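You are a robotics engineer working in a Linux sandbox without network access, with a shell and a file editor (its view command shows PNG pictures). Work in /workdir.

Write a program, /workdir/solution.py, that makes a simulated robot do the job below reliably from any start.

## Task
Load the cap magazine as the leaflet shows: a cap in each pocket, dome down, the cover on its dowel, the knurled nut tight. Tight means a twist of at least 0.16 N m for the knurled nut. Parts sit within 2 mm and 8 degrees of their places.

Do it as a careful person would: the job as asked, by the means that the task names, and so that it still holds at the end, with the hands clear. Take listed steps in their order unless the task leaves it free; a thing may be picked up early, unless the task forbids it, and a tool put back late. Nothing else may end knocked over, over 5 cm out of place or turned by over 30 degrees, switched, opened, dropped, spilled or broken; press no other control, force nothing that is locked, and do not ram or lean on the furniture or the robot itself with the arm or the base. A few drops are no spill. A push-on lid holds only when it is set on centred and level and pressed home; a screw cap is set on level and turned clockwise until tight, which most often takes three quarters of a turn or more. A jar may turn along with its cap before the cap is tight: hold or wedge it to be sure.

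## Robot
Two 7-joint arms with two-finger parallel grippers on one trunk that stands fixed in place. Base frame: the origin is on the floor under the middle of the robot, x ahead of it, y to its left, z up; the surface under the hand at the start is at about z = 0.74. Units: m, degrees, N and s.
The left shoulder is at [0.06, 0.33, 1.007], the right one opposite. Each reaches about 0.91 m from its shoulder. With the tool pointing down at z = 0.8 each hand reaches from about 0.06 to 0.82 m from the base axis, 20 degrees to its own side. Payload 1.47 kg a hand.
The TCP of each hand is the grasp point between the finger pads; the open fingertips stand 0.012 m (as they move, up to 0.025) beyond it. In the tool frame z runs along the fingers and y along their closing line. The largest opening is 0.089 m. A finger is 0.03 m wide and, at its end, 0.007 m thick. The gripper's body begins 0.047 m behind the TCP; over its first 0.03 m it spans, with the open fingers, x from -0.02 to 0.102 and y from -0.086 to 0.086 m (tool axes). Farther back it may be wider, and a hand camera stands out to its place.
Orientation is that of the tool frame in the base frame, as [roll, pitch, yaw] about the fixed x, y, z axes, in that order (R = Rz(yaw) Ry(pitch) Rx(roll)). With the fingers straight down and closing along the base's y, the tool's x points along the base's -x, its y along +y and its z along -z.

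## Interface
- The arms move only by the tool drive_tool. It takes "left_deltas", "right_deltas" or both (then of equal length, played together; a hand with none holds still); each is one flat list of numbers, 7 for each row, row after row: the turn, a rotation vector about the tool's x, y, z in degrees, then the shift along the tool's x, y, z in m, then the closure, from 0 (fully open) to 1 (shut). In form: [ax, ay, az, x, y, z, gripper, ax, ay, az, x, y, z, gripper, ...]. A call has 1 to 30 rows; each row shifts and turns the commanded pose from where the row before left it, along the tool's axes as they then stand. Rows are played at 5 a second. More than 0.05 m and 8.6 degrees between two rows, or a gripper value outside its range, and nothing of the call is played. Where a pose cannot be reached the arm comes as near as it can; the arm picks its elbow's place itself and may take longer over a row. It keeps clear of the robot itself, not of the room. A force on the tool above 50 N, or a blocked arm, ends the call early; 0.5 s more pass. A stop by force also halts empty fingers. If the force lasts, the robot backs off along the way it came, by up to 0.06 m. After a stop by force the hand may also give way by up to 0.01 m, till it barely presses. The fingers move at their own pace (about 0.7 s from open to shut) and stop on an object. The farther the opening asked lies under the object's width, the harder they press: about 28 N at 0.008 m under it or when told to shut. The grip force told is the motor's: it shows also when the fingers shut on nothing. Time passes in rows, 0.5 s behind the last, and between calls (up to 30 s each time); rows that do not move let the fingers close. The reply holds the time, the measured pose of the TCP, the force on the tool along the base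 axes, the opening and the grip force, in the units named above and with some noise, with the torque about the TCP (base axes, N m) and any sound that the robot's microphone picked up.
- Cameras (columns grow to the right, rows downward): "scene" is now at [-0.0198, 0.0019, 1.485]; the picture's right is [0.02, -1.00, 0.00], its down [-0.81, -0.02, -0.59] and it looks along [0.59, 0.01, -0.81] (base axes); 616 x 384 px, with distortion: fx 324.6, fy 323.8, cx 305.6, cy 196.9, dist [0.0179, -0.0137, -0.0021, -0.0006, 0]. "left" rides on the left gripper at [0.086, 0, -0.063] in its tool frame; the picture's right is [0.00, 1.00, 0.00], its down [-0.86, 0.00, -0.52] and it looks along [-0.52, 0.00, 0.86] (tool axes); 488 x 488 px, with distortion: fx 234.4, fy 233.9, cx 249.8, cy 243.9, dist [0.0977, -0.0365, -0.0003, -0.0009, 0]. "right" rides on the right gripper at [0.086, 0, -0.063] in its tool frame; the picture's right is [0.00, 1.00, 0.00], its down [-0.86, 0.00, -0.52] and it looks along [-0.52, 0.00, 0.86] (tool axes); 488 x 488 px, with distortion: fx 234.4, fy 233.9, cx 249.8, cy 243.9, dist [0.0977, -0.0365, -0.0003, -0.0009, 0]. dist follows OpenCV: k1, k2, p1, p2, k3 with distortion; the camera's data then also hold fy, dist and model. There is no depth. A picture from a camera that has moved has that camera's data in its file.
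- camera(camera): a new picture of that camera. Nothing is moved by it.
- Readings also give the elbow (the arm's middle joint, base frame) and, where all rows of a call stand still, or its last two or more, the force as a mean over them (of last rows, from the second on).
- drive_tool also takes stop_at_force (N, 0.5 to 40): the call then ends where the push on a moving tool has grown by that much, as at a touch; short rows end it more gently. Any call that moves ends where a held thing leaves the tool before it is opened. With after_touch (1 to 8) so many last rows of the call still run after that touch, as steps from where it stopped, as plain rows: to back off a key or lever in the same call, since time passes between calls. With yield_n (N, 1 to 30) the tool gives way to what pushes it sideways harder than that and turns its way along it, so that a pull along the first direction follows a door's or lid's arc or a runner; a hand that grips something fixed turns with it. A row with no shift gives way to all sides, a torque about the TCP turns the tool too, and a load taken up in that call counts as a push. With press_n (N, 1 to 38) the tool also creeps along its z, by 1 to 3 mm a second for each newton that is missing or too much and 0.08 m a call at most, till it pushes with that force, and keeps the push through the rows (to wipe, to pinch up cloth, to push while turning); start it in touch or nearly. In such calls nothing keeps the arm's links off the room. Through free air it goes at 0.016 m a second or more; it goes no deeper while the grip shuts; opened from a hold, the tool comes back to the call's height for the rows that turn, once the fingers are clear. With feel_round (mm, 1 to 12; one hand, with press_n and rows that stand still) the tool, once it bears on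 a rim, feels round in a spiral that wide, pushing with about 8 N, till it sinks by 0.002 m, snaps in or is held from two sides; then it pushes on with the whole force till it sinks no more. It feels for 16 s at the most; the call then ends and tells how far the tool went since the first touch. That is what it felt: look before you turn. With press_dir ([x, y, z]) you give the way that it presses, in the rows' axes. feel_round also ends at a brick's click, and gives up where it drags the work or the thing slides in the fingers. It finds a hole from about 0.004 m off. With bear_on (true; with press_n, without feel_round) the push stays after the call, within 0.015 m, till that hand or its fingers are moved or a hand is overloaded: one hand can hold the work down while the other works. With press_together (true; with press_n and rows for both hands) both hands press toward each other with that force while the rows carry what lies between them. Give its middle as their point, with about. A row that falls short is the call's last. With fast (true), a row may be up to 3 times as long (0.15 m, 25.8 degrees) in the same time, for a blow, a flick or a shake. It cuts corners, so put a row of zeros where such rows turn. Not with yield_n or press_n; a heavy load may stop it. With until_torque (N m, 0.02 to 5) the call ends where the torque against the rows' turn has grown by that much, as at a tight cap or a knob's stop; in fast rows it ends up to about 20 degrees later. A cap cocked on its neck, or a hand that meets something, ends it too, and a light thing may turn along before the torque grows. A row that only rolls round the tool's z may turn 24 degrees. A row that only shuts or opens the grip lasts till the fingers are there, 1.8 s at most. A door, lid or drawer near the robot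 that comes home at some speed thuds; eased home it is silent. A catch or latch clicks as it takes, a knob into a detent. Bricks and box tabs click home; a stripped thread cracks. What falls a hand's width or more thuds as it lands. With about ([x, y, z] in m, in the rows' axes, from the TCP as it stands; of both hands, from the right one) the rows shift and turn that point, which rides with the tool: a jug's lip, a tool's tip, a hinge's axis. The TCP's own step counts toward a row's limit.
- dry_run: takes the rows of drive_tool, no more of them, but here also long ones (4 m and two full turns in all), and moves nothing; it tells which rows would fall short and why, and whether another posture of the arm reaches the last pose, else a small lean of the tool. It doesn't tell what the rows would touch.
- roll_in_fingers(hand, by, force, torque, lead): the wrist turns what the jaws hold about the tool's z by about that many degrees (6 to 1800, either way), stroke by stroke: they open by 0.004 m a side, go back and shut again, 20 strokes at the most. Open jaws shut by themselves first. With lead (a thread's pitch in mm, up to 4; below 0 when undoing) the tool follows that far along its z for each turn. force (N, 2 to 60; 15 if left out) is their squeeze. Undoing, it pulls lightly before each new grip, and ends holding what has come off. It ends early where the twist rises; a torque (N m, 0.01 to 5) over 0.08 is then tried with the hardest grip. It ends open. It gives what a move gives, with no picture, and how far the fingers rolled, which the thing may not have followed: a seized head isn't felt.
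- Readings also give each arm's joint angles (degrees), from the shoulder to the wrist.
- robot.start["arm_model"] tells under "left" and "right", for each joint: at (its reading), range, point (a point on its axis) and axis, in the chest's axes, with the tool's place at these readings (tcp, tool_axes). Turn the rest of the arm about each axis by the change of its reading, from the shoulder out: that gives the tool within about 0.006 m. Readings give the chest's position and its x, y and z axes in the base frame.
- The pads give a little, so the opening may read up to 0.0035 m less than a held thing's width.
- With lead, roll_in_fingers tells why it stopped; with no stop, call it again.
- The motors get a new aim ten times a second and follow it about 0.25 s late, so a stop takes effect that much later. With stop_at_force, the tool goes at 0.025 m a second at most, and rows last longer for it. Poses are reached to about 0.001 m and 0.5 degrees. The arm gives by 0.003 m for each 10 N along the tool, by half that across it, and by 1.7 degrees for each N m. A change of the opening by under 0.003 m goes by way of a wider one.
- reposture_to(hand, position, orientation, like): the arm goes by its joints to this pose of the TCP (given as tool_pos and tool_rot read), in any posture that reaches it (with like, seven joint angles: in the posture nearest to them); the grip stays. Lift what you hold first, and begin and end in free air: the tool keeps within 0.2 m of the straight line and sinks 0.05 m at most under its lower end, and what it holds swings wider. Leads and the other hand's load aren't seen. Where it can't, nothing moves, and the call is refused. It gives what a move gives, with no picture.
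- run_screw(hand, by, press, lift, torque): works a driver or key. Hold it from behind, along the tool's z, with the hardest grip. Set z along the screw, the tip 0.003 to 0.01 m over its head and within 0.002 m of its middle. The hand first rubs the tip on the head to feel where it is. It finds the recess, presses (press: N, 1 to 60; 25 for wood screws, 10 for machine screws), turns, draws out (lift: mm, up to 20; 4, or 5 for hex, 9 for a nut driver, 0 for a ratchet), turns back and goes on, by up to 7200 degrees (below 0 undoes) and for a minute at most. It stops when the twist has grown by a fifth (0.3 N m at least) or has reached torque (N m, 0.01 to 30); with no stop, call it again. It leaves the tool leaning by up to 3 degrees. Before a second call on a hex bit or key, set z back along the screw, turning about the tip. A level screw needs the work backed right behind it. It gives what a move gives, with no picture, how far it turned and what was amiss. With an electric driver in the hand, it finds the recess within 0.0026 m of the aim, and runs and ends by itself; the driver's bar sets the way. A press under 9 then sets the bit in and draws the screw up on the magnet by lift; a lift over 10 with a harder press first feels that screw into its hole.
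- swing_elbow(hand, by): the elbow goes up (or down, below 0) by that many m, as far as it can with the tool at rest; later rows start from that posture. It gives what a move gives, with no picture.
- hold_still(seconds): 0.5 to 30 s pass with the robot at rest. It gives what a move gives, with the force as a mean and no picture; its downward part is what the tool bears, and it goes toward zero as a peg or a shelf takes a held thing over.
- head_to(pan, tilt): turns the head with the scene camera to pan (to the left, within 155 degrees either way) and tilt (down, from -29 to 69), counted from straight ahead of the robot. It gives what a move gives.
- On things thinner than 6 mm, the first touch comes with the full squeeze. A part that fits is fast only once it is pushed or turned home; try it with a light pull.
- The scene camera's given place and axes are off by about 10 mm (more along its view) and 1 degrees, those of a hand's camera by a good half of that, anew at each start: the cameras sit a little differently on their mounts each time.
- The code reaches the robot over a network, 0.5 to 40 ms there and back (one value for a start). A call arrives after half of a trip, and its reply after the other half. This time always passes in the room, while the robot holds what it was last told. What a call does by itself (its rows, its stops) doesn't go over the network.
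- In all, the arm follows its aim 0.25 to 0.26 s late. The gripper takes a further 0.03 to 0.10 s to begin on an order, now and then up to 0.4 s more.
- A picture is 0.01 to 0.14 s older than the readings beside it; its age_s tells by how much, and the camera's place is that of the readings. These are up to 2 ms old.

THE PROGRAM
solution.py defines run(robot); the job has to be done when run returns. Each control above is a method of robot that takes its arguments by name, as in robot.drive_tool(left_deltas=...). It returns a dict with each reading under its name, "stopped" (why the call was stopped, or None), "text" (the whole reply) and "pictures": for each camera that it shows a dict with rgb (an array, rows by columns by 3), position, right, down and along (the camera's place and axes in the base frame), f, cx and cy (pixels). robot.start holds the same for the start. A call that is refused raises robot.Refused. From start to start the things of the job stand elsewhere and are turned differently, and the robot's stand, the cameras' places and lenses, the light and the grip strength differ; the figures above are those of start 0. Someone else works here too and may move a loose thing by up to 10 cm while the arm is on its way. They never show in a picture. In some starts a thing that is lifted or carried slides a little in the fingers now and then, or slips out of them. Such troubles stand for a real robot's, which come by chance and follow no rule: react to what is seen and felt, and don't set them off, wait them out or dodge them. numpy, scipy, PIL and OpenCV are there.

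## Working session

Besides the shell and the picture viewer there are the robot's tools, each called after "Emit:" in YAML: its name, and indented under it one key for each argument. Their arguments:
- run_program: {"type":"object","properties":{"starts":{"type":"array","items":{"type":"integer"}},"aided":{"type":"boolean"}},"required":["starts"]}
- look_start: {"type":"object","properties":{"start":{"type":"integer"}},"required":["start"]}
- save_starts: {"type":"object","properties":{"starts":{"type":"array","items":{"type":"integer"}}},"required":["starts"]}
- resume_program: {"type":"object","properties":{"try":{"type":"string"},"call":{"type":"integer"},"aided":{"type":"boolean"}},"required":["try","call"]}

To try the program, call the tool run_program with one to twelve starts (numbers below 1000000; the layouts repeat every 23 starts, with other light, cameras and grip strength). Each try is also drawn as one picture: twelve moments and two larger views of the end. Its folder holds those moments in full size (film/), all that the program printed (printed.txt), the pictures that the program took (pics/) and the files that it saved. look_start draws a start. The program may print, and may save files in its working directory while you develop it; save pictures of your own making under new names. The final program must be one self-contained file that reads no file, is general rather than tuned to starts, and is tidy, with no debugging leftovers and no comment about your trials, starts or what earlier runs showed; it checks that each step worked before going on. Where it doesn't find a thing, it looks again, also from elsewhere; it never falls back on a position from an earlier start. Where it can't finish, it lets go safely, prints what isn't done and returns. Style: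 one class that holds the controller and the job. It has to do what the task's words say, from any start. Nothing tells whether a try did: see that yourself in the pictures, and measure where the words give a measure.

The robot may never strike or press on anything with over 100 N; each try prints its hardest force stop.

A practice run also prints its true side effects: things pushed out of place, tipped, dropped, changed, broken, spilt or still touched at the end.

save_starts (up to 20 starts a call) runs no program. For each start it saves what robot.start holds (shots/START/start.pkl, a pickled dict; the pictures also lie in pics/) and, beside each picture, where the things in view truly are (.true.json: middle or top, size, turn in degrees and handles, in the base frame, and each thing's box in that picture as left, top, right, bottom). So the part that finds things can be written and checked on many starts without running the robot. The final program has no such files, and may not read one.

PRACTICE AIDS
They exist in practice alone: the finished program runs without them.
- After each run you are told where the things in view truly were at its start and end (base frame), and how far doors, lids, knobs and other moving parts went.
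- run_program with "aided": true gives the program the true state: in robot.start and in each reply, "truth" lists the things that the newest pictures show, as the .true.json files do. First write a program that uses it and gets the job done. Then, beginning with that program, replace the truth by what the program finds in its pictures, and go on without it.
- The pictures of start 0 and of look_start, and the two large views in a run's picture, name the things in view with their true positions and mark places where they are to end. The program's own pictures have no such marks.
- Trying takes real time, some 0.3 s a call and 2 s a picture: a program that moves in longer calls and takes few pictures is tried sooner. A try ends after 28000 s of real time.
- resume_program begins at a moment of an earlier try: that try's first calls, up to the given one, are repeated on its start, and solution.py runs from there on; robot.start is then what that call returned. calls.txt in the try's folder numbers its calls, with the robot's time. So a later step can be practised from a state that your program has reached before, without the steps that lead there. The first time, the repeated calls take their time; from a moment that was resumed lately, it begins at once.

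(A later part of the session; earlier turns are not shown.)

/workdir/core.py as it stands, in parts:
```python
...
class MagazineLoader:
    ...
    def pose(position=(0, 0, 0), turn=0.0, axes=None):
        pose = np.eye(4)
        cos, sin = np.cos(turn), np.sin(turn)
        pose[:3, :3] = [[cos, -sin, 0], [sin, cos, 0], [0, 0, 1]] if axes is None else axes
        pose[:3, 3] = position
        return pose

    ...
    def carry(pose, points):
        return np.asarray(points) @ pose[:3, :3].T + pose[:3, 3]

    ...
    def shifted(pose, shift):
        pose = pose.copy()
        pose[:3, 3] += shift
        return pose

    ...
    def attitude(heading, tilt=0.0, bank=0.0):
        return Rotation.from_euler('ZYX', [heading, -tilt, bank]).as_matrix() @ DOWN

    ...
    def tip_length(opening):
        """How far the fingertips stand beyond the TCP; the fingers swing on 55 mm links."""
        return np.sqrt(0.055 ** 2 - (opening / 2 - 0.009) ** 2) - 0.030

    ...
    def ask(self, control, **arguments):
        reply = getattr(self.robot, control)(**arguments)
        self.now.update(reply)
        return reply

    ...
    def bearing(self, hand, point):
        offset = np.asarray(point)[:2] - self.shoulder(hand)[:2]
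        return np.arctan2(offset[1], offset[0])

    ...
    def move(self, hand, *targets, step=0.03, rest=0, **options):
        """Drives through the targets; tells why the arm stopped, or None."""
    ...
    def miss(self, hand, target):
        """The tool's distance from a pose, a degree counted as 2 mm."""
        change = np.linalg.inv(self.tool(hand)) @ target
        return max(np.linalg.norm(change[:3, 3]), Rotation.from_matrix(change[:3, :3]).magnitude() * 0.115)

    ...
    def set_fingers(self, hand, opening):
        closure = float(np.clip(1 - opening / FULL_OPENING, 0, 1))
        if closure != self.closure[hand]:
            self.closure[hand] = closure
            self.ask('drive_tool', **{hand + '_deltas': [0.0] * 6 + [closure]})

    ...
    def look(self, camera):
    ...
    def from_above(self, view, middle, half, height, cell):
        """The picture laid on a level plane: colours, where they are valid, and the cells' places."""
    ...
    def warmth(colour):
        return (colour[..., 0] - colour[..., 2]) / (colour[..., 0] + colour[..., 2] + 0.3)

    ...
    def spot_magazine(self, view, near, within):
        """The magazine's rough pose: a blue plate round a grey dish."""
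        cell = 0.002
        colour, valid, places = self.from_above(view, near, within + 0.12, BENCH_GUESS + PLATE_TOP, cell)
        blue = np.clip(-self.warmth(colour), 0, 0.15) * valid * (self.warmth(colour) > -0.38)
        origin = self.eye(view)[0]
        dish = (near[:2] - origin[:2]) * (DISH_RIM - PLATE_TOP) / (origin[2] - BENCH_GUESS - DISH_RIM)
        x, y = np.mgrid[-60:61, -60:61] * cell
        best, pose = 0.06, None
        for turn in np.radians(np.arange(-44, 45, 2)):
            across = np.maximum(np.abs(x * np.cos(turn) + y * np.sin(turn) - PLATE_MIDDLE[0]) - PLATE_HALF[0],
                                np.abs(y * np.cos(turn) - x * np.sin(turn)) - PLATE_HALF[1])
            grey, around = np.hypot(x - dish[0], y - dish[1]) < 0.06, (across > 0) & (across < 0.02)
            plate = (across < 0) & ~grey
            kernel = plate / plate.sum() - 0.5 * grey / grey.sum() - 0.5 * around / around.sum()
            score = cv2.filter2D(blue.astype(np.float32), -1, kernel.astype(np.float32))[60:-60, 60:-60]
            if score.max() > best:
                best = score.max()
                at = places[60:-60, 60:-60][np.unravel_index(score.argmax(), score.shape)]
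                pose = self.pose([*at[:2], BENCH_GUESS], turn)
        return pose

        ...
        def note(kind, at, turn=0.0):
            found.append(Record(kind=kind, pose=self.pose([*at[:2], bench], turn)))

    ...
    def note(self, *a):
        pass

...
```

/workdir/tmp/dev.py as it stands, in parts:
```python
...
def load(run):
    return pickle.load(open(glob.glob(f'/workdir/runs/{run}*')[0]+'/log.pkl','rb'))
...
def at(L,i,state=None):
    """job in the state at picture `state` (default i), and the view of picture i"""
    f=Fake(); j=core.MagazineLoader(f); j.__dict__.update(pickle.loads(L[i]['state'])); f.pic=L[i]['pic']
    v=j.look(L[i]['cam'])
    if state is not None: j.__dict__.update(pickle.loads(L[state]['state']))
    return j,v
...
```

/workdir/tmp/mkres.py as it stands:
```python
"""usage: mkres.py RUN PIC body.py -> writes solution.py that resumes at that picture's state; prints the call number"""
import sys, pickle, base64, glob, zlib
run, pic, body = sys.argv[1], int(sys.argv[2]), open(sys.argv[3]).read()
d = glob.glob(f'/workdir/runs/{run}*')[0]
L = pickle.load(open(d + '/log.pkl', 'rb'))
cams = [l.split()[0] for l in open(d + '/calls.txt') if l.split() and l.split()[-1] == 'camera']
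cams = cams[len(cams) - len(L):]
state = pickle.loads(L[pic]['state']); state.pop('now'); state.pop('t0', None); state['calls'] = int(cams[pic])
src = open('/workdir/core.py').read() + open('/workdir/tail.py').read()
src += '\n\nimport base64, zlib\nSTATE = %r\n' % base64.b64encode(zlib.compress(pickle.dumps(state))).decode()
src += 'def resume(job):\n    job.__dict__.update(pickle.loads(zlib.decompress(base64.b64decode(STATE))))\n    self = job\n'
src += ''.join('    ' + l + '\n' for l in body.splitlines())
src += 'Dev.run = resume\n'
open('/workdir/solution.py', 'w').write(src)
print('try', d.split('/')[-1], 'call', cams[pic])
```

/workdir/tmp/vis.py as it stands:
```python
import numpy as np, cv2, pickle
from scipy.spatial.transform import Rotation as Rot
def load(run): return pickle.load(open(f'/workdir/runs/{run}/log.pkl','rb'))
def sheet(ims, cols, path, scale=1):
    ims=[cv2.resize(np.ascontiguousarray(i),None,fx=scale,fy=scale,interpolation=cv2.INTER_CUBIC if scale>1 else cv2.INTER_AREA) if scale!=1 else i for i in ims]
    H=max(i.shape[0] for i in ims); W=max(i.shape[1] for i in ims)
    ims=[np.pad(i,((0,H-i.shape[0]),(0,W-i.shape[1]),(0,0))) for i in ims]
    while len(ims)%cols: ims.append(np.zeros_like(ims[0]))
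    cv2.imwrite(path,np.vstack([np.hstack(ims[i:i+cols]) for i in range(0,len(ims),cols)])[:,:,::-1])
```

```bash
cd /workdir && for s in 1 4 5; do echo == $s; grep -v -e things -e 'plan cap' -e 'reply roll' runs/012_start$s/notes.txt | cut -d' ' -f2,4- | cut -c1-170 | tr -s ' '; done
```

```text
== 1
9 calib right [624.8 -49.788 740.249] 0.23 [ 1.019 -2.991 2.621 1.998 0.956 -2.816]
20 calib left [624.019 -49.409 740.581] 0.15 [ 2.272 -1.676 -6.41 -1.975 5.237 -5.381]
23 measure rotor 1 [499.7 8.5 740.3] -59.4 0.69
23 measure rotor 1 [498.6 9.1 740.6] -59.5 0.64
23 measure rotor 1 [500. 9.7 740.6] -58.3 0.63
23 measure rotor 1 [499.2 9.7 740.6] -60.6 0.62
23 tray (array([ 0.61 , -0.282]), array([0.088, 0.048])) leaflet (array([ 0.869, -0.042]), np.float64(-12.0), np.float64(0.214))
23 plan rotor [0.499 0.01 ] right [0. 0.] spindle 2.1527963853089913
25 measure rotor 1 [499.1 8. 740. ] -59.3 0.66
27 hold rotor [-0.042 -0.142 0.12 2.121 -1.359] 0.67 0.0281
27 put spindle None [ 0.405 -0.05 0.312] [-0.5, -0.7, 2.7]
28 sits rotor [ 0.132 -0.251 -0.496 -2.245] 0.78
32 hold cap [-1.012 -0.104 0.233 9.871 0.017] 0.79 0.0155
32 put pocket None [ 1.244 0.484 -0.336] [0.8, 0.3, -0.9]
33 sits cap [ 0.081 0.314 -0.51 -0.005] 0.96
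37 hold cap [-1.48 -0.032 0.585 4.3 -0.016] 0.8 0.0159
37 put pocket None [ 0.367 -0.745 0.407] [-0.1, -0.1, -0.1]
38 sits cap [ 0.024 -0.146 0.109 -0.003] 0.91
42 hold cap [-1.067 -0.094 1.127 -1.058 0.01 ] 0.89 0.016
42 put pocket None [ 0.176 0.229 -1.102] [0.0, -0.3, -0.7]
43 sits cap [-0.106 0.044 0.04 -0.004] 1.0
47 hold cap [ -1.568 -0.059 0.187 -25.677 -0.035] 0.64 0.0157
47 put pocket None [ 0.551 -0.28 -0.346] [0.0, 0.6, 0.5]
48 sits cap [-0.106 -0.066 0.476 -0.002] 0.88
52 hold cap [-1.405 0.011 0.934 -8.933 -0.034] 0.95 0.0157
52 put pocket None [ 0.81 -0.608 -0.023] [0.1, 0.0, -0.1]
53 sits cap [ 0.687 -0.541 -0.351 -0.003] 1.0
57 hold cap [ -1.025 0.059 0.688 -16.436 -0.043] 0.7 0.0161
57 put pocket None [-0.811 0.218 -0.789] [0.3, 0.9, 0.5]
58 sits cap [-0.056 0.313 0.011 -0.002] 0.96
62 hold cap [-0.593 0.048 -0.12 -2.11 0.003] 1.0 0.0156
62 put pocket None [ 0.027 0.009 -0.477] [0.6, 0.6, 0.2]
63 sits cap [-0.103 -0.24 0.313 -0.005] 1.0
67 hold cap [-1.083 0.214 0.469 -6.531 -0.061] 0.84 0.016
67 put pocket None [ 0.232 0.587 -1.637] [0.0, -0.4, -1.0]
68 sits cap [ 0.866 0.046 0.354 -0.006] 1.0
68 plan cover [0.555 0.35 ] left [-30. 12.] spindle 2.846669023881521
72 hold cover [-0.299 0.238 0.098 7.621 3.047] 0.89 0.0334
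72 put spindle None [ 0.344 -0.299 1.388] [4.9, -1.3, 1.3]
73 sits cover [ 0.323 -0.256 0.973 -1.358] 0.9
73 plan nut [0.616 0.067] right [90. 0.] thread 2.570233011106781
77 hold nut [-0.651 -0.156 -0.169 18.946 0.02 ] 1.0 0.0301
77 put thread None [-0.16 -0.216 -0.35 ] [0.8, -2.6, 1.5]
78 roll [625.819 -49.356 854.002] 162.0
78 roll [624.619 -50.056 850.602] 162.1
78 roll [624.419 -49.956 850.202] 15.9
79 sits nut [-0.854 -0.321 -0.442 0.007] 1.0
== 4
9 calib right [574.418 50.255 740.837] 0.08 [-5.679 5.997 -1.711 -8.849 -5.891 -3.358]
20 calib left [574.544 51.069 740.792] 0.05 [ 7.327 -1.656 7.785 -3.323 4.197 3.346]
23 measure rotor 1 [566. 212.7 740.8] 13.3 0.68
23 tray (array([ 0.559, -0.181]), array([0.048, 0.09 ])) leaflet (array([ 0.786, -0.059]), np.float64(7.0), np.float64(0.215))
23 plan rotor [0.566 0.215] left [-15. 0.] spindle 1.5704409030200215
27 hold rotor [-0.29 0.674 0.107 -6.156 -3.347] 0.84 0.0281
27 put spindle None [-0.068 -0.75 0.27 ] [-3.0, 1.1, 4.1]
28 sits rotor [ 0.018 -0.631 0.138 1.477] 0.95
29 measure cap 1 [703.8 -11.3 740.8] 0.0 0.64
32 hold cap [ -0.888 0.36 0.295 -26.229 0.022] 0.43 0.0158
32 put pocket None [-0.116 -0.379 0.365] [0.0, 0.6, 0.0]
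33 sits cap [-0.401 -0.586 0.494 -0.001] 0.79
34 measure cap 1 [713.5 -60.7 740.8] 0.0 0.54
35 measure cap 2 [713.4 -60.4 740.9] 0.0 0.67
37 hold cap [-0.377 -0.308 0.852 -6.328 -0.006] 0.98 0.0161
37 put pocket None [ 0.209 -0.437 -0.371] [-0.4, 0.4, 0.1]
38 sits cap [ 0.031 0.443 -0.614 -0.005] 0.73
39 measure cap 1 [456.7 17.6 740.9] 0.0 0.61
42 hold cap [ -1.32 -0.337 0.588 -15.192 0.002] 0.88 0.0155
42 put pocket None [ 0.189 -0.6 -1.121] [0.7, -0.3, -0.5]
43 sits cap [-0.41 0.469 0.559 -0.005] 0.68
44 measure cap 1 [ 675.9 -331.6 740.9] 0.0 0.57
45 measure cap 2 [ 675.8 -331.6 740.9] 0.0 0.69
47 hold cap [-0.814 -0.286 0.583 11.368 -0.006] 0.86 0.0153
47 put pocket None [-0.373 0.237 -1.155] [0.3, 0.5, -0.1]
48 sits cap [-0.563 -0.067 0.142 -0.004] 0.66
49 measure cap 1 [ 647.5 -275.6 740.9] 0.0 0.62
52 hold cap [-1.109 -0.495 0.629 -6.523 -0.003] 0.89 0.0155
52 put pocket None [ 0.269 0.163 -0.061] [0.2, -1.0, -0.6]
53 sits cap [ 0.505 -0.088 0.34 -0.004] 0.7
54 measure cap 1 [ 524.4 -383.9 740.9] 0.0 0.62
55 measure cap 2 [ 524.2 -384. 741. ] 0.0 0.64
57 hold cap [-0.725 -0.313 0.178 1.313 -0.01 ] 0.62 0.0155
57 put pocket None [ 0.116 -0.095 1.2 ] [1.8, 0.6, 0.6]
58 sits cap [ 0.074 0.728 0.208 -0.003] 0.64
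59 measure cap 1 [ 379.1 -165.1 740.9] 0.0 0.57
60 measure cap 2 [ 379. -164.8 740.9] 0.0 0.7
62 hold cap [ -0.145 -0.369 0.022 -23.869 -0.011] 0.96 0.0154
62 put pocket None [ 0.418 -0.185 -0.712] [-0.3, 0.1, 0.1]
63 sits cap [ 0.513 -0.318 0.276 -0.005] 0.62
64 measure cap 1 [449.8 136.7 740.9] 0.0 0.61
67 hold cap [ -1.022 -0.175 0.684 -14.393 -0.003] 0.89 0.0156
67 put pocket None [ 0.204 0.265 -0.241] [-0.5, 0.6, -0.8]
68 sits cap [ 0.103 0.299 -0.156 -0.006] 0.66
68 plan cover [0.7 0.4] left [-75. 0.] spindle 2.884167653011655
72 hold cover [ 0.059 0.821 0.125 15.566 8.865] 0.88 0.0337
72 put spindle None [0.876 0.019 0.86 ] [1.6, -0.1, 2.6]
73 sits cover [ 0.955 0.125 1.209 -0.4 ] 0.9
73 plan nut [ 0.667 -0.148] right [15. 0.] thread 2.003332269503268
77 hold nut [-0.589 -0.438 0.013 20.694 0. ] 1.0 0.0293
77 put thread None [ 0.276 -0.452 -0.622] [-1.8, -3.5, 2.3]
78 roll [574.695 49.984 855.052] 155.2
78 roll [574.995 50.484 851.852] 164.9
78 roll [574.795 50.584 851.452] 139.8
79 sits nut [ 0.562 0.349 -0.041 0. ] 0.98
== 5
9 calib right [624.906 -49.63 740.162] 0.26 [ 3.922 4.008 -15.861 -0.652 4.451 1.42 ]
20 calib left [625.729 -49.548 740.868] 0.14 [ -6.105 1.697 0.089 4.234 -4.842 -10.504]
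23 tray (array([ 0.61 , -0.279]), array([0.092, 0.048])) leaflet (array([ 0.882, -0.105]), np.float64(6.0), np.float64(0.212))
23 plan rotor [0.501 0.132] right [60. 0.] spindle 2.139335730463239
24 measure rotor 1 [500.5 131.5 740.2] 60.2 0.68
25 measure rotor 1 [500.3 131.3 740.1] 58.9 0.62
25 measure rotor 2 [500.4 131.3 740.1] 59.9 0.65
27 hold rotor [ -0.386 0.116 0.105 -1.119 -14.501] 0.81 0.0281
27 put spindle None [ 0.294 -0.172 0.056] [-5.3, -1.2, 4.3]
28 sits rotor [ 0.275 0.048 -0.409 6.837] 0.88
29 measure cap 1 [812.8 -25. 740.2] 0.0 0.57
30 measure cap 2 [812.9 -25.2 740.1] 0.0 0.65
32 hold cap [-0.659 0.123 0.331 13.385 -0.004] 0.77 0.0157
32 put pocket None [ 0.414 1.027 -0.051] [0.4, -0.4, -1.3]
33 sits cap [ 0.483 0.392 1.346 -0.004] 0.64
37 hold cap [-0.362 0.412 0.217 6.276 -0.005] 0.66 0.0162
37 put pocket None [ 0.062 0.386 -0.063] [-0.7, -0.6, 0.1]
38 sits cap [-0.042 -0.121 0.255 -0. ] 0.68
42 hold cap [-0.862 0.173 -0.012 7.462 -0.015] 0.55 0.0162
42 put pocket None [ 0.211 -0.428 -0.301] [-0.5, 0.3, 0.3]
43 sits cap [-0.065 -0.295 1.554 -0.004] 0.8
47 hold cap [-1.125 0.122 0.857 -3.386 -0.029] 0.86 0.0162
47 put pocket None [ 0.463 0.52 -0.205] [-3.3, -0.7, 0.6]
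48 sits cap [-0.123 0.102 0.548 -0.003] 0.93
52 hold cap [-1.356 0.164 0.619 -0.074 0.003] 0.88 0.0158
52 put pocket None [-0.227 0.336 -0.583] [1.3, 0.8, -0.3]
53 sits cap [ 0.676 -0.591 0.319 -0.002] 0.91
57 hold cap [-0.369 0.224 0.516 -8.687 -0.017] 0.64 0.0156
57 put pocket None [0.372 0.072 0.063] [0.0, 1.7, -0.8]
58 sits cap [ 0.237 0.585 -0.604 -0.003] 0.79
62 hold cap [ -0.465 0.218 0.195 -16.361 -0.017] 0.95 0.0157
62 put pocket None [ 0.41 -0.9 0.259] [-0.3, 0.3, -1.0]
63 sits cap [ 0.438 -0.631 0.2 -0.002] 0.96
67 hold cap [-0.448 0.208 0.048 -8.571 -0.004] 0.86 0.0157
67 put pocket None [ 0.088 0.284 -0.776] [0.0, 0.1, 1.4]
68 sits cap [ 0.496 0.095 0.194 -0.005] 1.0
68 plan cover [0.697 0.306] left [45. 12.] spindle 2.909331009686144
72 hold cover [ 0.227 -0.118 -0.003 21.873 -1.028] 0.94 0.0343
72 put spindle None [ 0.483 -0.083 1.091] [-1.0, 0.4, -0.7]
73 sits cover [ 0.73 -0.072 1.014 0.159] 0.9
73 plan nut [0.566 0.363] left [0. 0.] thread 2.3764800961305883
77 hold nut [-0.574 0.286 -0.023 -9.652 -0.024] 0.91 0.0291
77 put thread None [-0.194 0.278 -0.467] [-1.9, 1.7, 2.1]
78 roll [625.729 -49.392 853.85 ] -156.9
78 roll [626.229 -49.192 850.75 ] -159.2
78 roll [625.929 -49.192 850.55 ] 2.5
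79 sits nut [-0.266 0.119 -0.305 0.011] 1.0
```

```bash
cd /workdir/tmp; cat > a8.py <<'E'
from dev import *
ims=[]
for r in ('012_start2','012_start6'):
    L=load(r); ims+=[L[1]['pic']['rgb']]
    print(pickle.loads(L[1]['state'])['magazine']['right'][:3,3], pickle.loads(L[1]['state'])['bench_colour'])
L=load('012_start3')
for i in (28,29,30,53,54,55,63,64,66,67): ims.append(L[i]['pic']['rgb'])
sheet(ims,4,'/workdir/tmp/o.png',1)
for i in (28,29,30,53,54,55,63,64,65,66):
    st=pickle.loads(L[i]['state'])
    print(i,st['now']['clock'],[(t['centre'],t['tilt'],t['yaw']) for t in st['now'].get('truth',{}).get('things',[]) if 'cap' in t['name'] and t['centre'][2]<.77] if isinstance(st['now'].get('truth'),dict) else [(t['centre'],t['tilt'],t['yaw']) for t in st['now'].get('truth',[]) if 'cap' in t['name'] and t['centre'][2]<.77])
E
python a8.py
```

```text
[0.56  0.044 0.74 ] {'scene': array([85., 92., 84.], dtype=float32), 'right': array([ 97., 100.,  87.], dtype=float32)}
[0.62  0.066 0.74 ] {'scene': array([80., 84., 75.], dtype=float32), 'right': array([86., 92., 87.], dtype=float32)}
28 118.3 [([0.669, 0.263, 0.751], 0, 5.0), ([0.419, -0.227, 0.751], 0, 24.0), ([0.53, -0.166, 0.751], 0, 63.0), ([0.511, 0.071, 0.751], 0, 118.0), ([0.665, -0.329, 0.751], 0, -51.0), ([0.785, 0.004, 0.751], 0, -3.0), ([0.644, 0.183, 0.751], 0, 158.0), ([0.666, -0.152, 0.751], 0, -52.0)]
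29 121.0 [([0.583, 0.311, 0.751], 46, 14.0), ([0.419, -0.227, 0.751], 0, 24.0), ([0.53, -0.166, 0.751], 0, 63.0), ([0.511, 0.071, 0.751], 0, 118.0), ([0.665, -0.329, 0.751], 0, -51.0), ([0.785, 0.004, 0.751], 0, -3.0), ([0.644, 0.183, 0.751], 0, 158.0), ([0.666, -0.152, 0.751], 0, -52.0)]
30 125.6 [([0.593, 0.305, 0.748], 90, 61.0), ([0.419, -0.227, 0.751], 0, 24.0), ([0.53, -0.166, 0.751], 0, 63.0), ([0.511, 0.071, 0.751], 0, 118.0), ([0.665, -0.329, 0.751], 0, -51.0), ([0.785, 0.004, 0.751], 0, -3.0), ([0.644, 0.183, 0.751], 0, 158.0), ([0.666, -0.152, 0.751], 0, -52.0)]
53 259.9 [([0.593, 0.305, 0.748], 90, 61.0), ([0.419, -0.227, 0.751], 0, 24.0), ([0.665, -0.329, 0.751], 0, -51.0)]
54 267.0 [([0.593, 0.305, 0.748], 90, 61.0), ([0.419, -0.227, 0.751], 0, 24.0), ([0.516, -0.057, 0.748], 90, 47.0), ([0.665, -0.329, 0.751], 0, -51.0)]
55 269.3 [([0.593, 0.305, 0.748], 90, 61.0), ([0.419, -0.227, 0.751], 0, 24.0), ([0.516, -0.057, 0.748], 90, 47.0), ([0.665, -0.329, 0.751], 0, -51.0)]
63 314.1 [([0.593, 0.305, 0.748], 90, 61.0), ([0.516, -0.057, 0.748], 90, 47.0)]
64 319.6 [([0.593, 0.305, 0.748], 90, 61.0), ([0.425, -0.227, 0.748], 90, 97.0), ([0.516, -0.057, 0.748], 90, 47.0)]
65 321.3 [([0.593, 0.305, 0.748], 90, 61.0), ([0.425, -0.227, 0.748], 90, 97.0), ([0.516, -0.057, 0.748], 90, 47.0)]
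66 329.4 [([0.593, 0.305, 0.748], 90, 61.0), ([0.425, -0.227, 0.748], 90, 97.0), ([0.516, -0.057, 0.748], 90, 47.0)]
```

View /workdir/tmp/o.png

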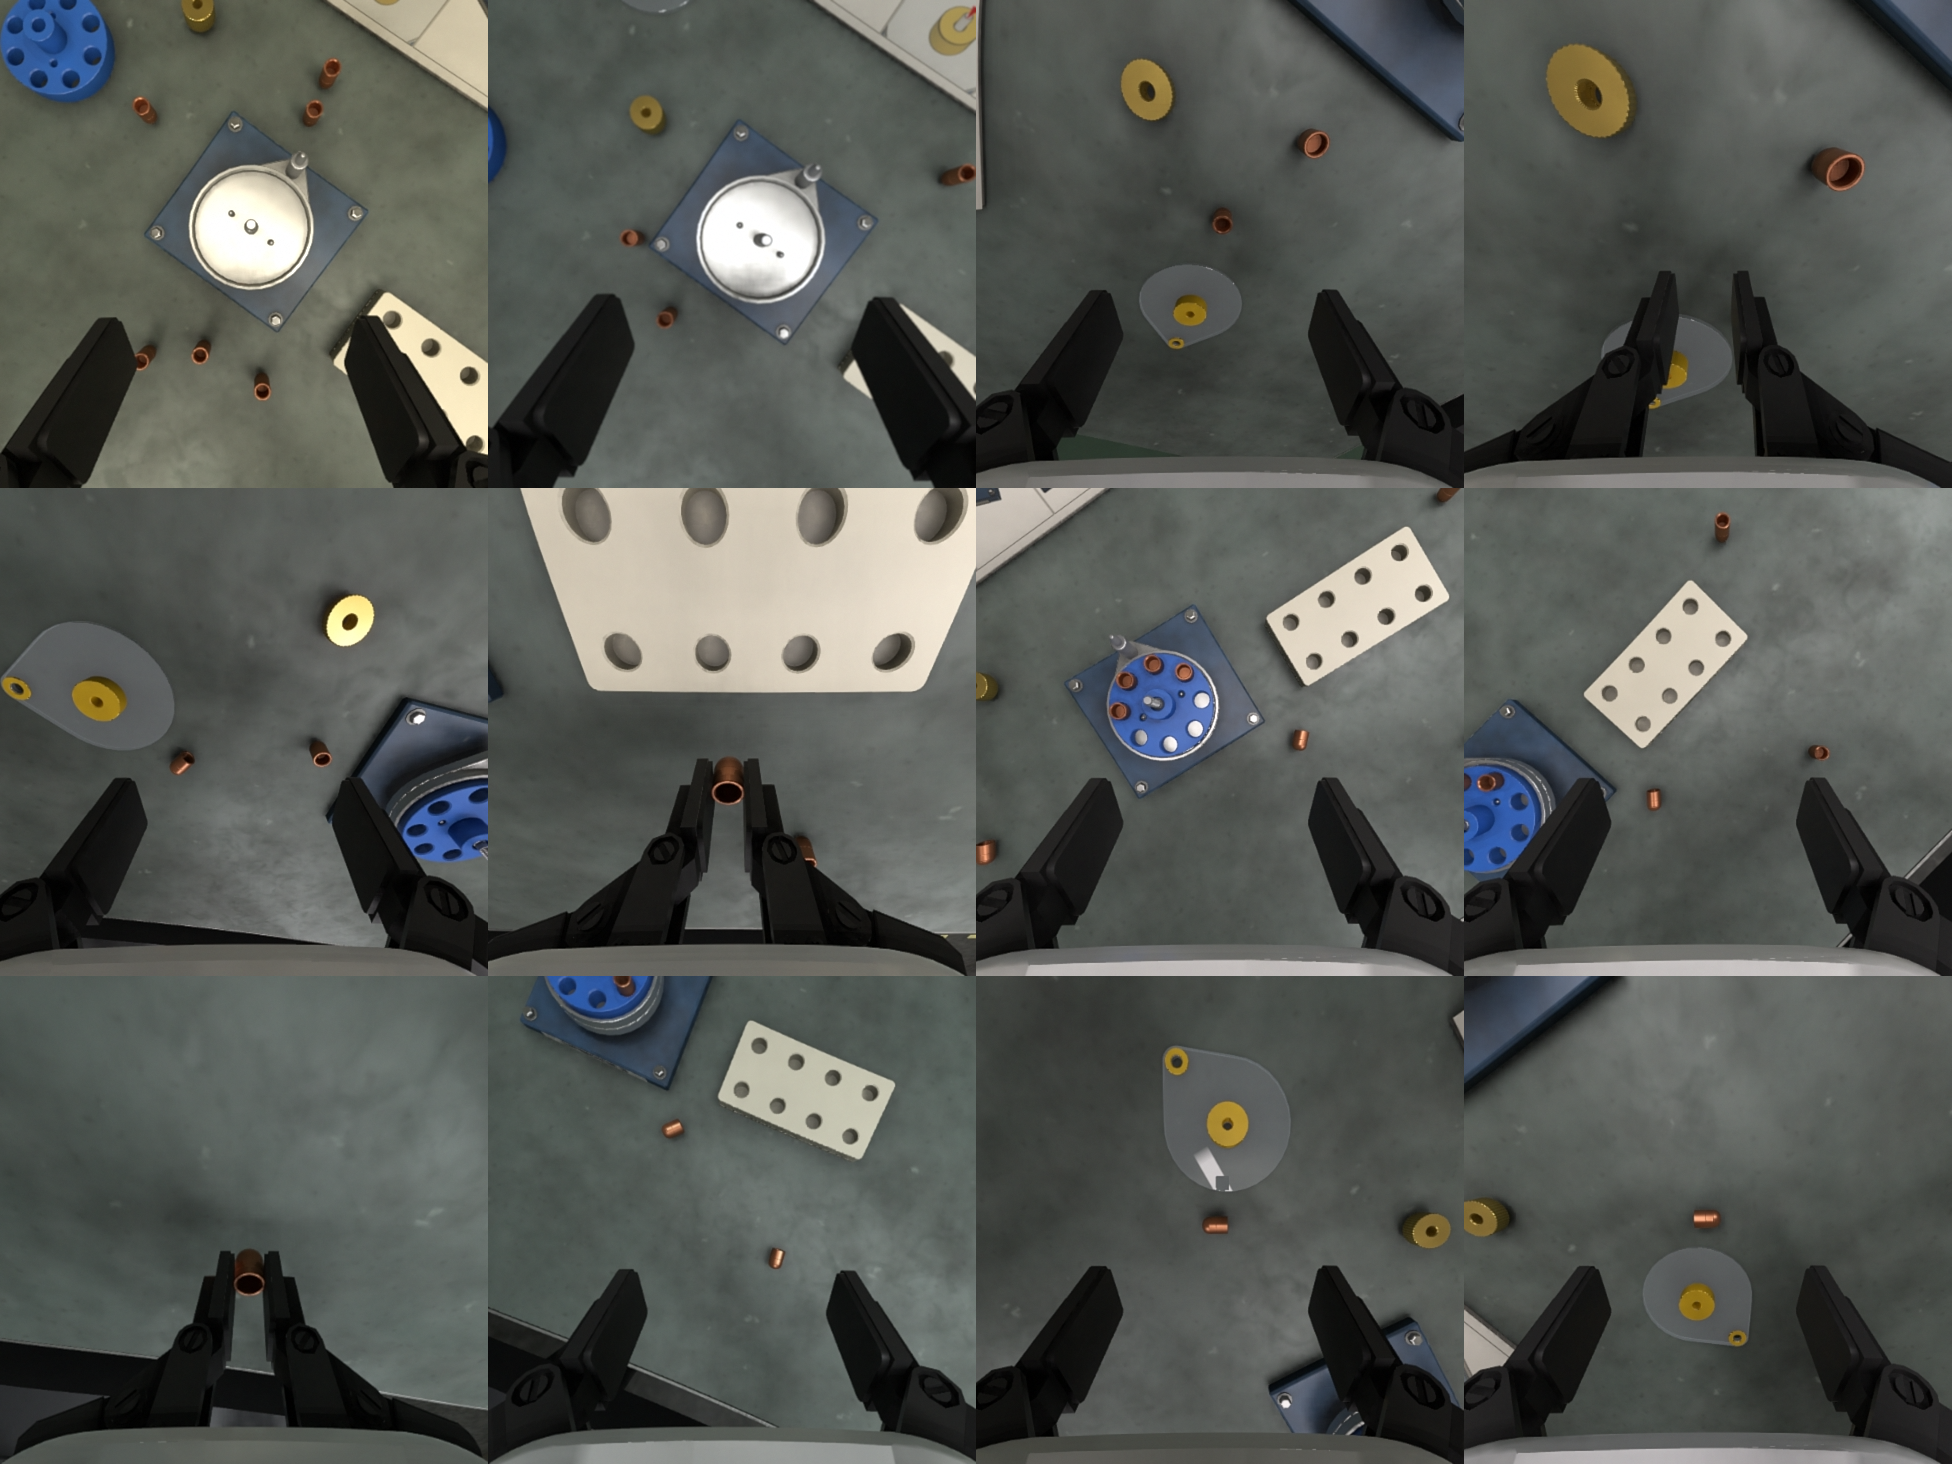

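```bash
cd /workdir/tmp; cat > a9.py <<'E'
from dev import *
ims=[]
for r in ('012_start2','012_start6','012_start1','012_start3','012_start4','012_start5','011'):
    L=load(r)
    for i in (1,12):
        if i>=len(L): continue
        j,v=at(L,i)
        near=j.magazine[v.camera][:3,3]
        colour,valid,places=j.from_above(v,near,.12,.75,.002)
        w=j.warmth(colour)
        loc=j.carry(np.linalg.inv(j.magazine[v.camera]),places.reshape(-1,3)).reshape(places.shape)
        plate=(np.abs(loc[...,:2]-core.PLATE_MIDDLE)<core.PLATE_HALF-.012).all(2)&(np.hypot(loc[...,0],loc[...,1])>.075)
        print(r,i,v.camera,j.bench_colour[v.camera],np.median(w[plate]).round(3),np.median(colour[plate],0),np.percentile(w[np.hypot(loc[...,0],loc[...,1])>.125],[10,50,90]))
        ims.append(np.dstack([np.clip(128-w*600,0,255)]*3).astype(np.uint8))
sheet(ims,6,'/workdir/tmp/o.png',2.5)
E
python a9.py
```

```text
012_start2 1 right [ 97. 100.  87.] -0.098 [0.915 0.963 1.14 ] [0.007 0.011 0.017]
012_start6 1 right [86. 92. 87.] -0.079 [0.929 0.966 1.157] [-0.004  0.002  0.006]
012_start1 1 right [68. 75. 73.] -0.077 [0.878 0.909 1.075] [-0.     0.01   0.015]
012_start1 12 left [67. 79. 79.] -0.091 [0.825 0.874 1.025] [0.003 0.016 0.023]
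012_start3 1 right [77. 85. 83.] -0.092 [0.87  0.908 1.072] [0.004 0.014 0.02 ]
012_start3 12 left [90. 94. 92.] -0.102 [0.827 0.876 1.043] [0.001 0.01  0.017]
012_start4 1 right [67. 69. 59.] -0.092 [0.907 0.963 1.144] [0.006 0.013 0.021]
012_start4 12 left [67. 68. 57.] -0.119 [0.93  0.997 1.219] [-0.007  0.     0.008]
012_start5 1 right [63. 74. 70.] -0.094 [0.866 0.919 1.058] [0.007 0.013 0.02 ]
012_start5 12 left [70. 78. 71.] -0.099 [0.849 0.883 1.06 ] [0.005 0.012 0.017]
011 1 right [71. 82. 80.] -0.012 [0.95  0.959 1.02 ] [0.002 0.007 0.014]
011 12 left [ 99. 106.  98.] 0.001 [0.975 0.977 1.036] [-0.001  0.003  0.009]
```

View /workdir/tmp/o.png

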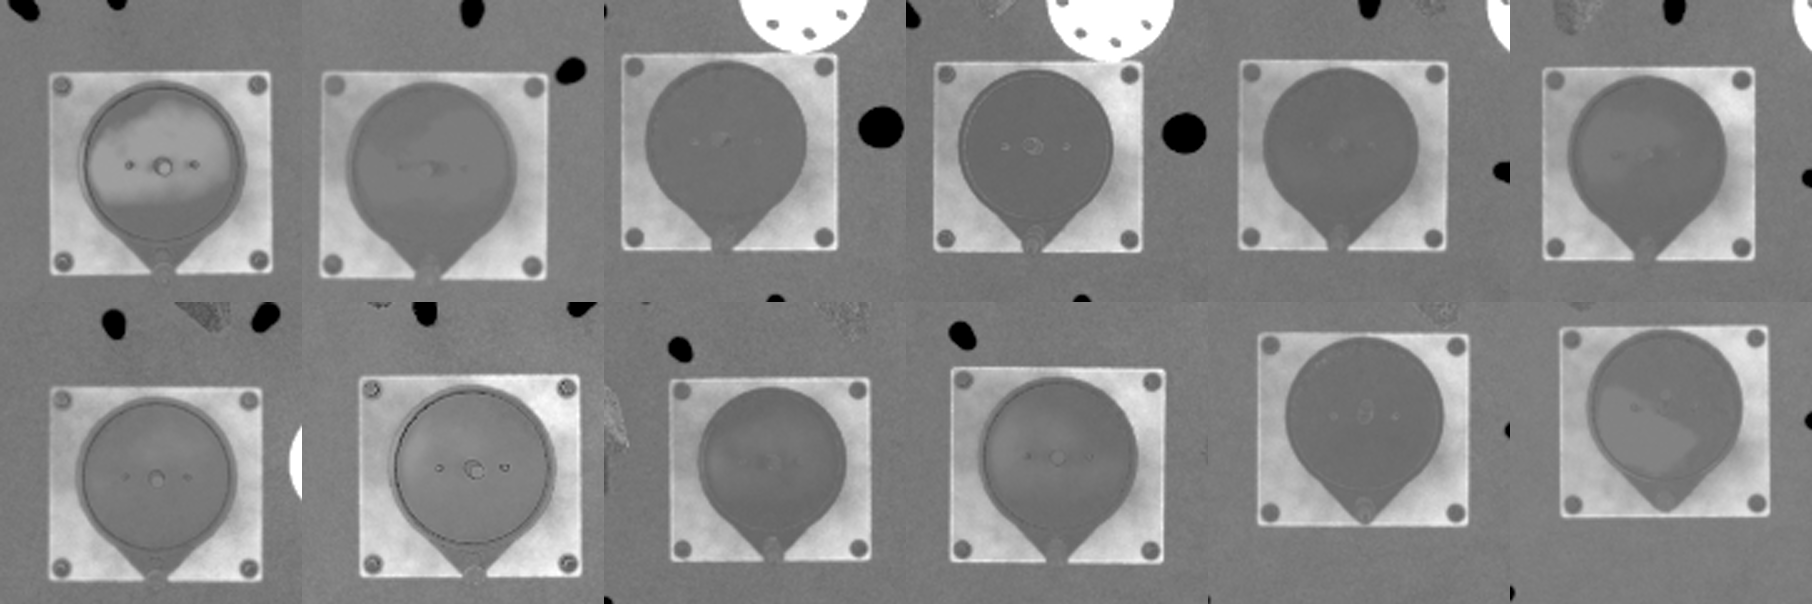

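```bash
cd /workdir && python - <<'E'
s=open('core.py').read()
def rep(a,b,n=1):
    global s
    assert s.count(a)==n,(a,s.count(a))
    s=s.replace(a,b)
rep("""        blue = np.clip(-self.warmth(colour), 0, 0.15) * valid * (self.warmth(colour) > -0.38)
""","""        blue = np.clip(-self.warmth(colour), 0, 0.15) * valid * (self.warmth(colour) > -0.38) * (colour.min(2) < 1.8)
""")
rep("best, pose = 0.06, None","best, pose = 0.03, None")
open('core.py','w').write(s)
E
cat > tmp/body.py <<'E'
hand='right'
self.set_fingers(hand,0.016)
spot=np.array([0.50,-0.36,self.magazine[hand][2,3]])
pts=np.array([[x,y,self.tip_length(0.016)] for x in (-.015,.015) for y in (-.01,.01)])
for roll,tilt in ((0,0),(90,0),(90,-25),(90,-33),(90,30),(90,60),(90,66),(90,72),(90,78),(45,66),(0,57),(0,62),(0,68),(-90,66),(-120,66)):
    axes=self.attitude(self.bearing(hand,spot)+np.radians(roll),np.radians(tilt))
    c=pts@axes.T; low=c[np.argsort(c[:,2])[:2]].mean(0) if tilt else c.mean(0)
    tool=self.pose(spot-low,axes=axes)
    up=self.shifted(tool,[0,0,.06])
    s1=self.move(hand,self.shifted(self.tool(hand),[0,0,max(0,.9-self.tool(hand)[2,3])]),self.shifted(up,[0,0,.08]),up,rest=1)
    m=self.miss(hand,up)
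    s=None
    if m<.01: s=self.move(hand,self.shifted(tool,[0,0,-.004]),step=.003,stop_at_force=3)
    h=(self.carry(self.tool(hand),pts)[:,2].min()-spot[2])*1000
    self.note(roll,tilt,s1,round(m,4),s and s[:60],'corner',round(h,1),self.now[hand+'_wrist_force'],self.now[hand+'_torque'],self.now[hand+'_joint angles'],self.now[hand+'_elbow'])
    if tilt in (72,62,68,-33): self.ask('head_to',pan=-35,tilt=50); self.look('scene')
    self.move(hand,self.shifted(self.tool(hand),[0,0,.05]))
E
python tmp/mkres.py 012_start3 66 tmp/body.py
```

```text
try 012_start3 call 261
```

```bash
cd /workdir && sed -i "s/^hand='right'/hand='right'; self.park('left')/" tmp/body.py && python tmp/mkres.py 012_start3 66 tmp/body.py
```

```text
try 012_start3 call 261
```

Emit:
resume_program:
  try: "012_start3"
  call: 261

```text
start 3: the program ran to its end; ended at 458 s after 54 calls; force stops 0; side effects: none; picture: runs/013_start3/film.png
truly, at the start (base frame, m): blue rotor middle [0.503, 0.221, 0.755], turned -111.0 degrees; clear cover middle [0.643, 0.384, 0.748], turned 10.0 degrees; domed copper cap middle [0.669, 0.263, 0.751], turned 5.0 degrees; domed copper cap middle [0.419, -0.227, 0.751], turned 24.0 degrees; domed copper cap middle [0.53, -0.166, 0.751], turned 63.0 degrees; domed copper cap middle [0.511, 0.071, 0.751], turned 118.0 degrees; domed copper cap middle [0.665, -0.329, 0.751], turned -51.0 degrees; domed copper cap middle [0.785, 0.004, 0.751], turned -3.0 degrees; domed copper cap middle [0.644, 0.183, 0.751], turned 158.0 degrees; domed copper cap middle [0.666, -0.152, 0.751], turned -52.0 degrees; knurled nut middle [0.75, 0.211, 0.749], turned -60.0 degrees
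truly, at the end (base frame, m): blue rotor middle [0.625, 0.05, 0.789], turned -90.0 degrees; clear cover middle [0.643, 0.384, 0.748], turned 10.0 degrees; domed copper cap middle [0.593, 0.305, 0.748], turned 61.0 degrees; domed copper cap middle [0.516, -0.057, 0.748], turned 47.0 degrees; domed copper cap middle [0.661, 0.035, 0.785], turned -155.0 degrees; domed copper cap middle [0.61, 0.014, 0.786], turned -59.0 degrees; domed copper cap middle [0.64, 0.086, 0.785], turned 4.0 degrees; domed copper cap middle [0.661, 0.065, 0.786], turned 106.0 degrees; domed copper cap middle [0.64, 0.014, 0.786], turned -165.0 degrees; knurled nut middle [0.75, 0.211, 0.749], turned -60.0 degrees
real 106 pics 4
```

```bash
cd /workdir && cat runs/013*/notes.txt | cut -c1-330; cd tmp; python - <<'E'
from dev import *
L=load('013')
sheet([l['pic']['rgb'] for l in L],2,'/workdir/tmp/o.png',1.4)
E
python - <<'E'
import pickle
s=pickle.load(open('/workdir/shots/0/start.pkl','rb'))
print(s['arm_model']['right'])
E
```

```text
266 0 342.8 0 0 None 0.0012 stopped in row 22 (right hand): the force on the tool change corner 0.5 [0.1, -0.5, 0.7] [0.0, 0.04, 0.03] [-12.3, 16.5, 8.0, 134.5, -5.0, 29.1, 3.7] [0.1908, -0.3493, 1.2717]
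269 0 353.5 90 0 None 0.0021 stopped in row 22 (right hand): the force on the tool change corner 0.7 [0.2, 0.1, 0.3] [0.01, 0.04, -0.02] [-11.0, 16.4, 6.4, 134.6, -3.7, 29.0, -87.6] [0.191, -0.3495, 1.274]
272 0 362.1 90 -25 None 0.0012 stopped in row 22 (right hand): the force on the tool change corner 0.5 [-0.6, 0.4, 0.5] [0.02, 0.0, 0.02] [-4.5, 19.2, 9.3, 129.8, -42.4, 43.5, -47.5] [0.2088, -0.3363, 1.2661]
275 0 370.3 90 -33 None 0.0024 stopped in row 22 (right hand): the force on the tool change corner 0.4 [-0.1, 0.0, 1.0] [0.02, 0.0, 0.01] [-1.2, 22.3, 10.6, 126.4, -48.6, 52.0, -39.5] [0.2208, -0.3245, 1.2569]
280 1 381.6 90 30 None 0.0019 stopped in row 22 (right hand): the force on the tool change corner 0.2 [-0.7, 0.0, 0.3] [0.01, -0.02, -0.04] [-17.2, 20.2, 2.2, 128.8, 42.0, 45.6, -135.2] [0.2009, -0.3725, 1.2646]
283 1 390.4 90 60 None 0.0013 stopped in row 22 (right hand): the force on the tool change corner 0.3 [0.0, -0.7, 1.0] [-0.01, 0.04, 0.04] [-28.4, 37.0, -1.2, 114.1, 54.7, 75.7, -153.5] [0.2522, -0.4356, 1.2112]
286 1 398.6 90 66 None 0.0013 stopped in row 22 (right hand): the force on the tool change corner 0.3 [-0.9, 0.0, 0.8] [0.02, 0.03, -0.01] [-31.5, 41.3, -0.1, 110.5, 55.0, 80.9, -155.0] [0.2554, -0.4522, 1.1931]
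289 1 406.5 90 72 None 0.0014 stopped in row 21 (right hand): the force on the tool change corner 4.7 [-0.1, -0.1, 0.8] [-0.08, 0.01, -0.03] [-34.6, 44.8, 1.3, 107.7, 55.5, 85.8, -156.0] [0.2576, -0.4672, 1.177]
294 2 414.5 90 78 None 0.0026 stopped in row 16 (right hand): the force on the tool change corner 16.9 [0.0, 0.4, -0.1] [0.01, -0.03, 0.01] [-37.7, 47.9, 2.9, 104.7, 55.4, 91.3, -155.7] [0.2616, -0.4817, 1.1672]
297 2 423.9 45 66 None 0.0015 stopped in row 22 (right hand): the force on the tool change corner 0.4 [0.0, -0.1, 1.4] [0.02, 0.0, 0.02] [-33.9, 24.1, 3.7, 144.3, 102.8, 61.1, -167.7] [0.1977, -0.4243, 1.2525]
300 2 433.1 0 57 None 0.0012 stopped in row 22 (right hand): the force on the tool change corner 0.3 [0.2, 0.7, 0.1] [0.05, -0.03, 0.02] [-103.5, -38.7, 114.8, 156.0, 175.4, 46.3, -137.5] [0.1512, -0.1466, 1.2217]
303 2 438.9 0 62 None 0.0012 None corner 32.8 [0.4, 0.3, 0.3] [-0.02, -0.01, 0.0] [-79.0, -77.0, 112.0, 160.2, 175.6, 51.3, -93.1] [0.0521, -0.0374, 1.0545]
307 3 442.7 0 68 None 0.0263 None corner 85.9 [-1.1, 0.4, -0.4] [0.01, -0.01, 0.03] [-70.4, -83.6, 107.8, 164.1, 175.0, 50.0, -85.7] [0.0094, -0.0343, 1.024]
312 4 453.9 reply drive_tool stopped in row 22 (right hand): the force on the tool changed by as much as was asked; the commanded pose now lies on the row's line, as far along as the tool got {'the right forearm leant on something, up to 15 N': ''}
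312 4 453.9 -90 66 None 0.0022 stopped in row 22 (right hand): the force on the tool change corner 0.0 [-0.1, -0.2, 0.0] [-0.02, 0.01, 0.02] [-133.9, -80.0, 142.2, 70.3, 162.1, -73.4, -50.5] [0.2888, -0.1369, 1.0187]
314 4 456.8 -120 66 None 0.0782 None corner 138.0 [-0.3, -1.3, -0.6] [0.02, 0.01, 0.02] [-140.1, -76.3, 124.8, 56.2, 175.0, -94.7, -66.4] [0.3111, -0.1756, 1.0461]
{'at': [80.76, -31.84, -47.43, 121.62, -23.16, 81.84, -138.53], 'range': [[-175.0, 175.0], [-116.0, 118.0], [-175.0, 175.0], [-3.0, 181.0], [-175.0, 175.0], [-95.0, 178.0], [-175.0, 175.0]], 'point': [[0.06, -0.33, 0.0], [0.06, -0.33, 0.0], [0.0352, -0.4825, 0.2489], [0.0782, -0.459, 0.2677], [0.36, -0.2506, 0.2897], [0.36, -0.2506, 0.2897], [0.4171, -0.2004, 0.1928]], 'axis': [[0.0, 0.0, 1.0], [-0.987, 0.1606, 0.0], [-0.0847, -0.5206, 0.8496], [-0.5673, 0.7262, 0.3885], [0.742, 0.6553, -0.1416], [-0.6621, 0.7494, -0.0009], [0.001, -0.0004, -1.0]], 'slides': [False, False, False, False, False, False, False], 'tcp': [0.4172, -0.2004, 0.043], 'tool_axes': [[-1.0, 0.0002, -0.001], [0.0002, 1.0, -0.0004], [0.001, -0.0004, -1.0]]}
```

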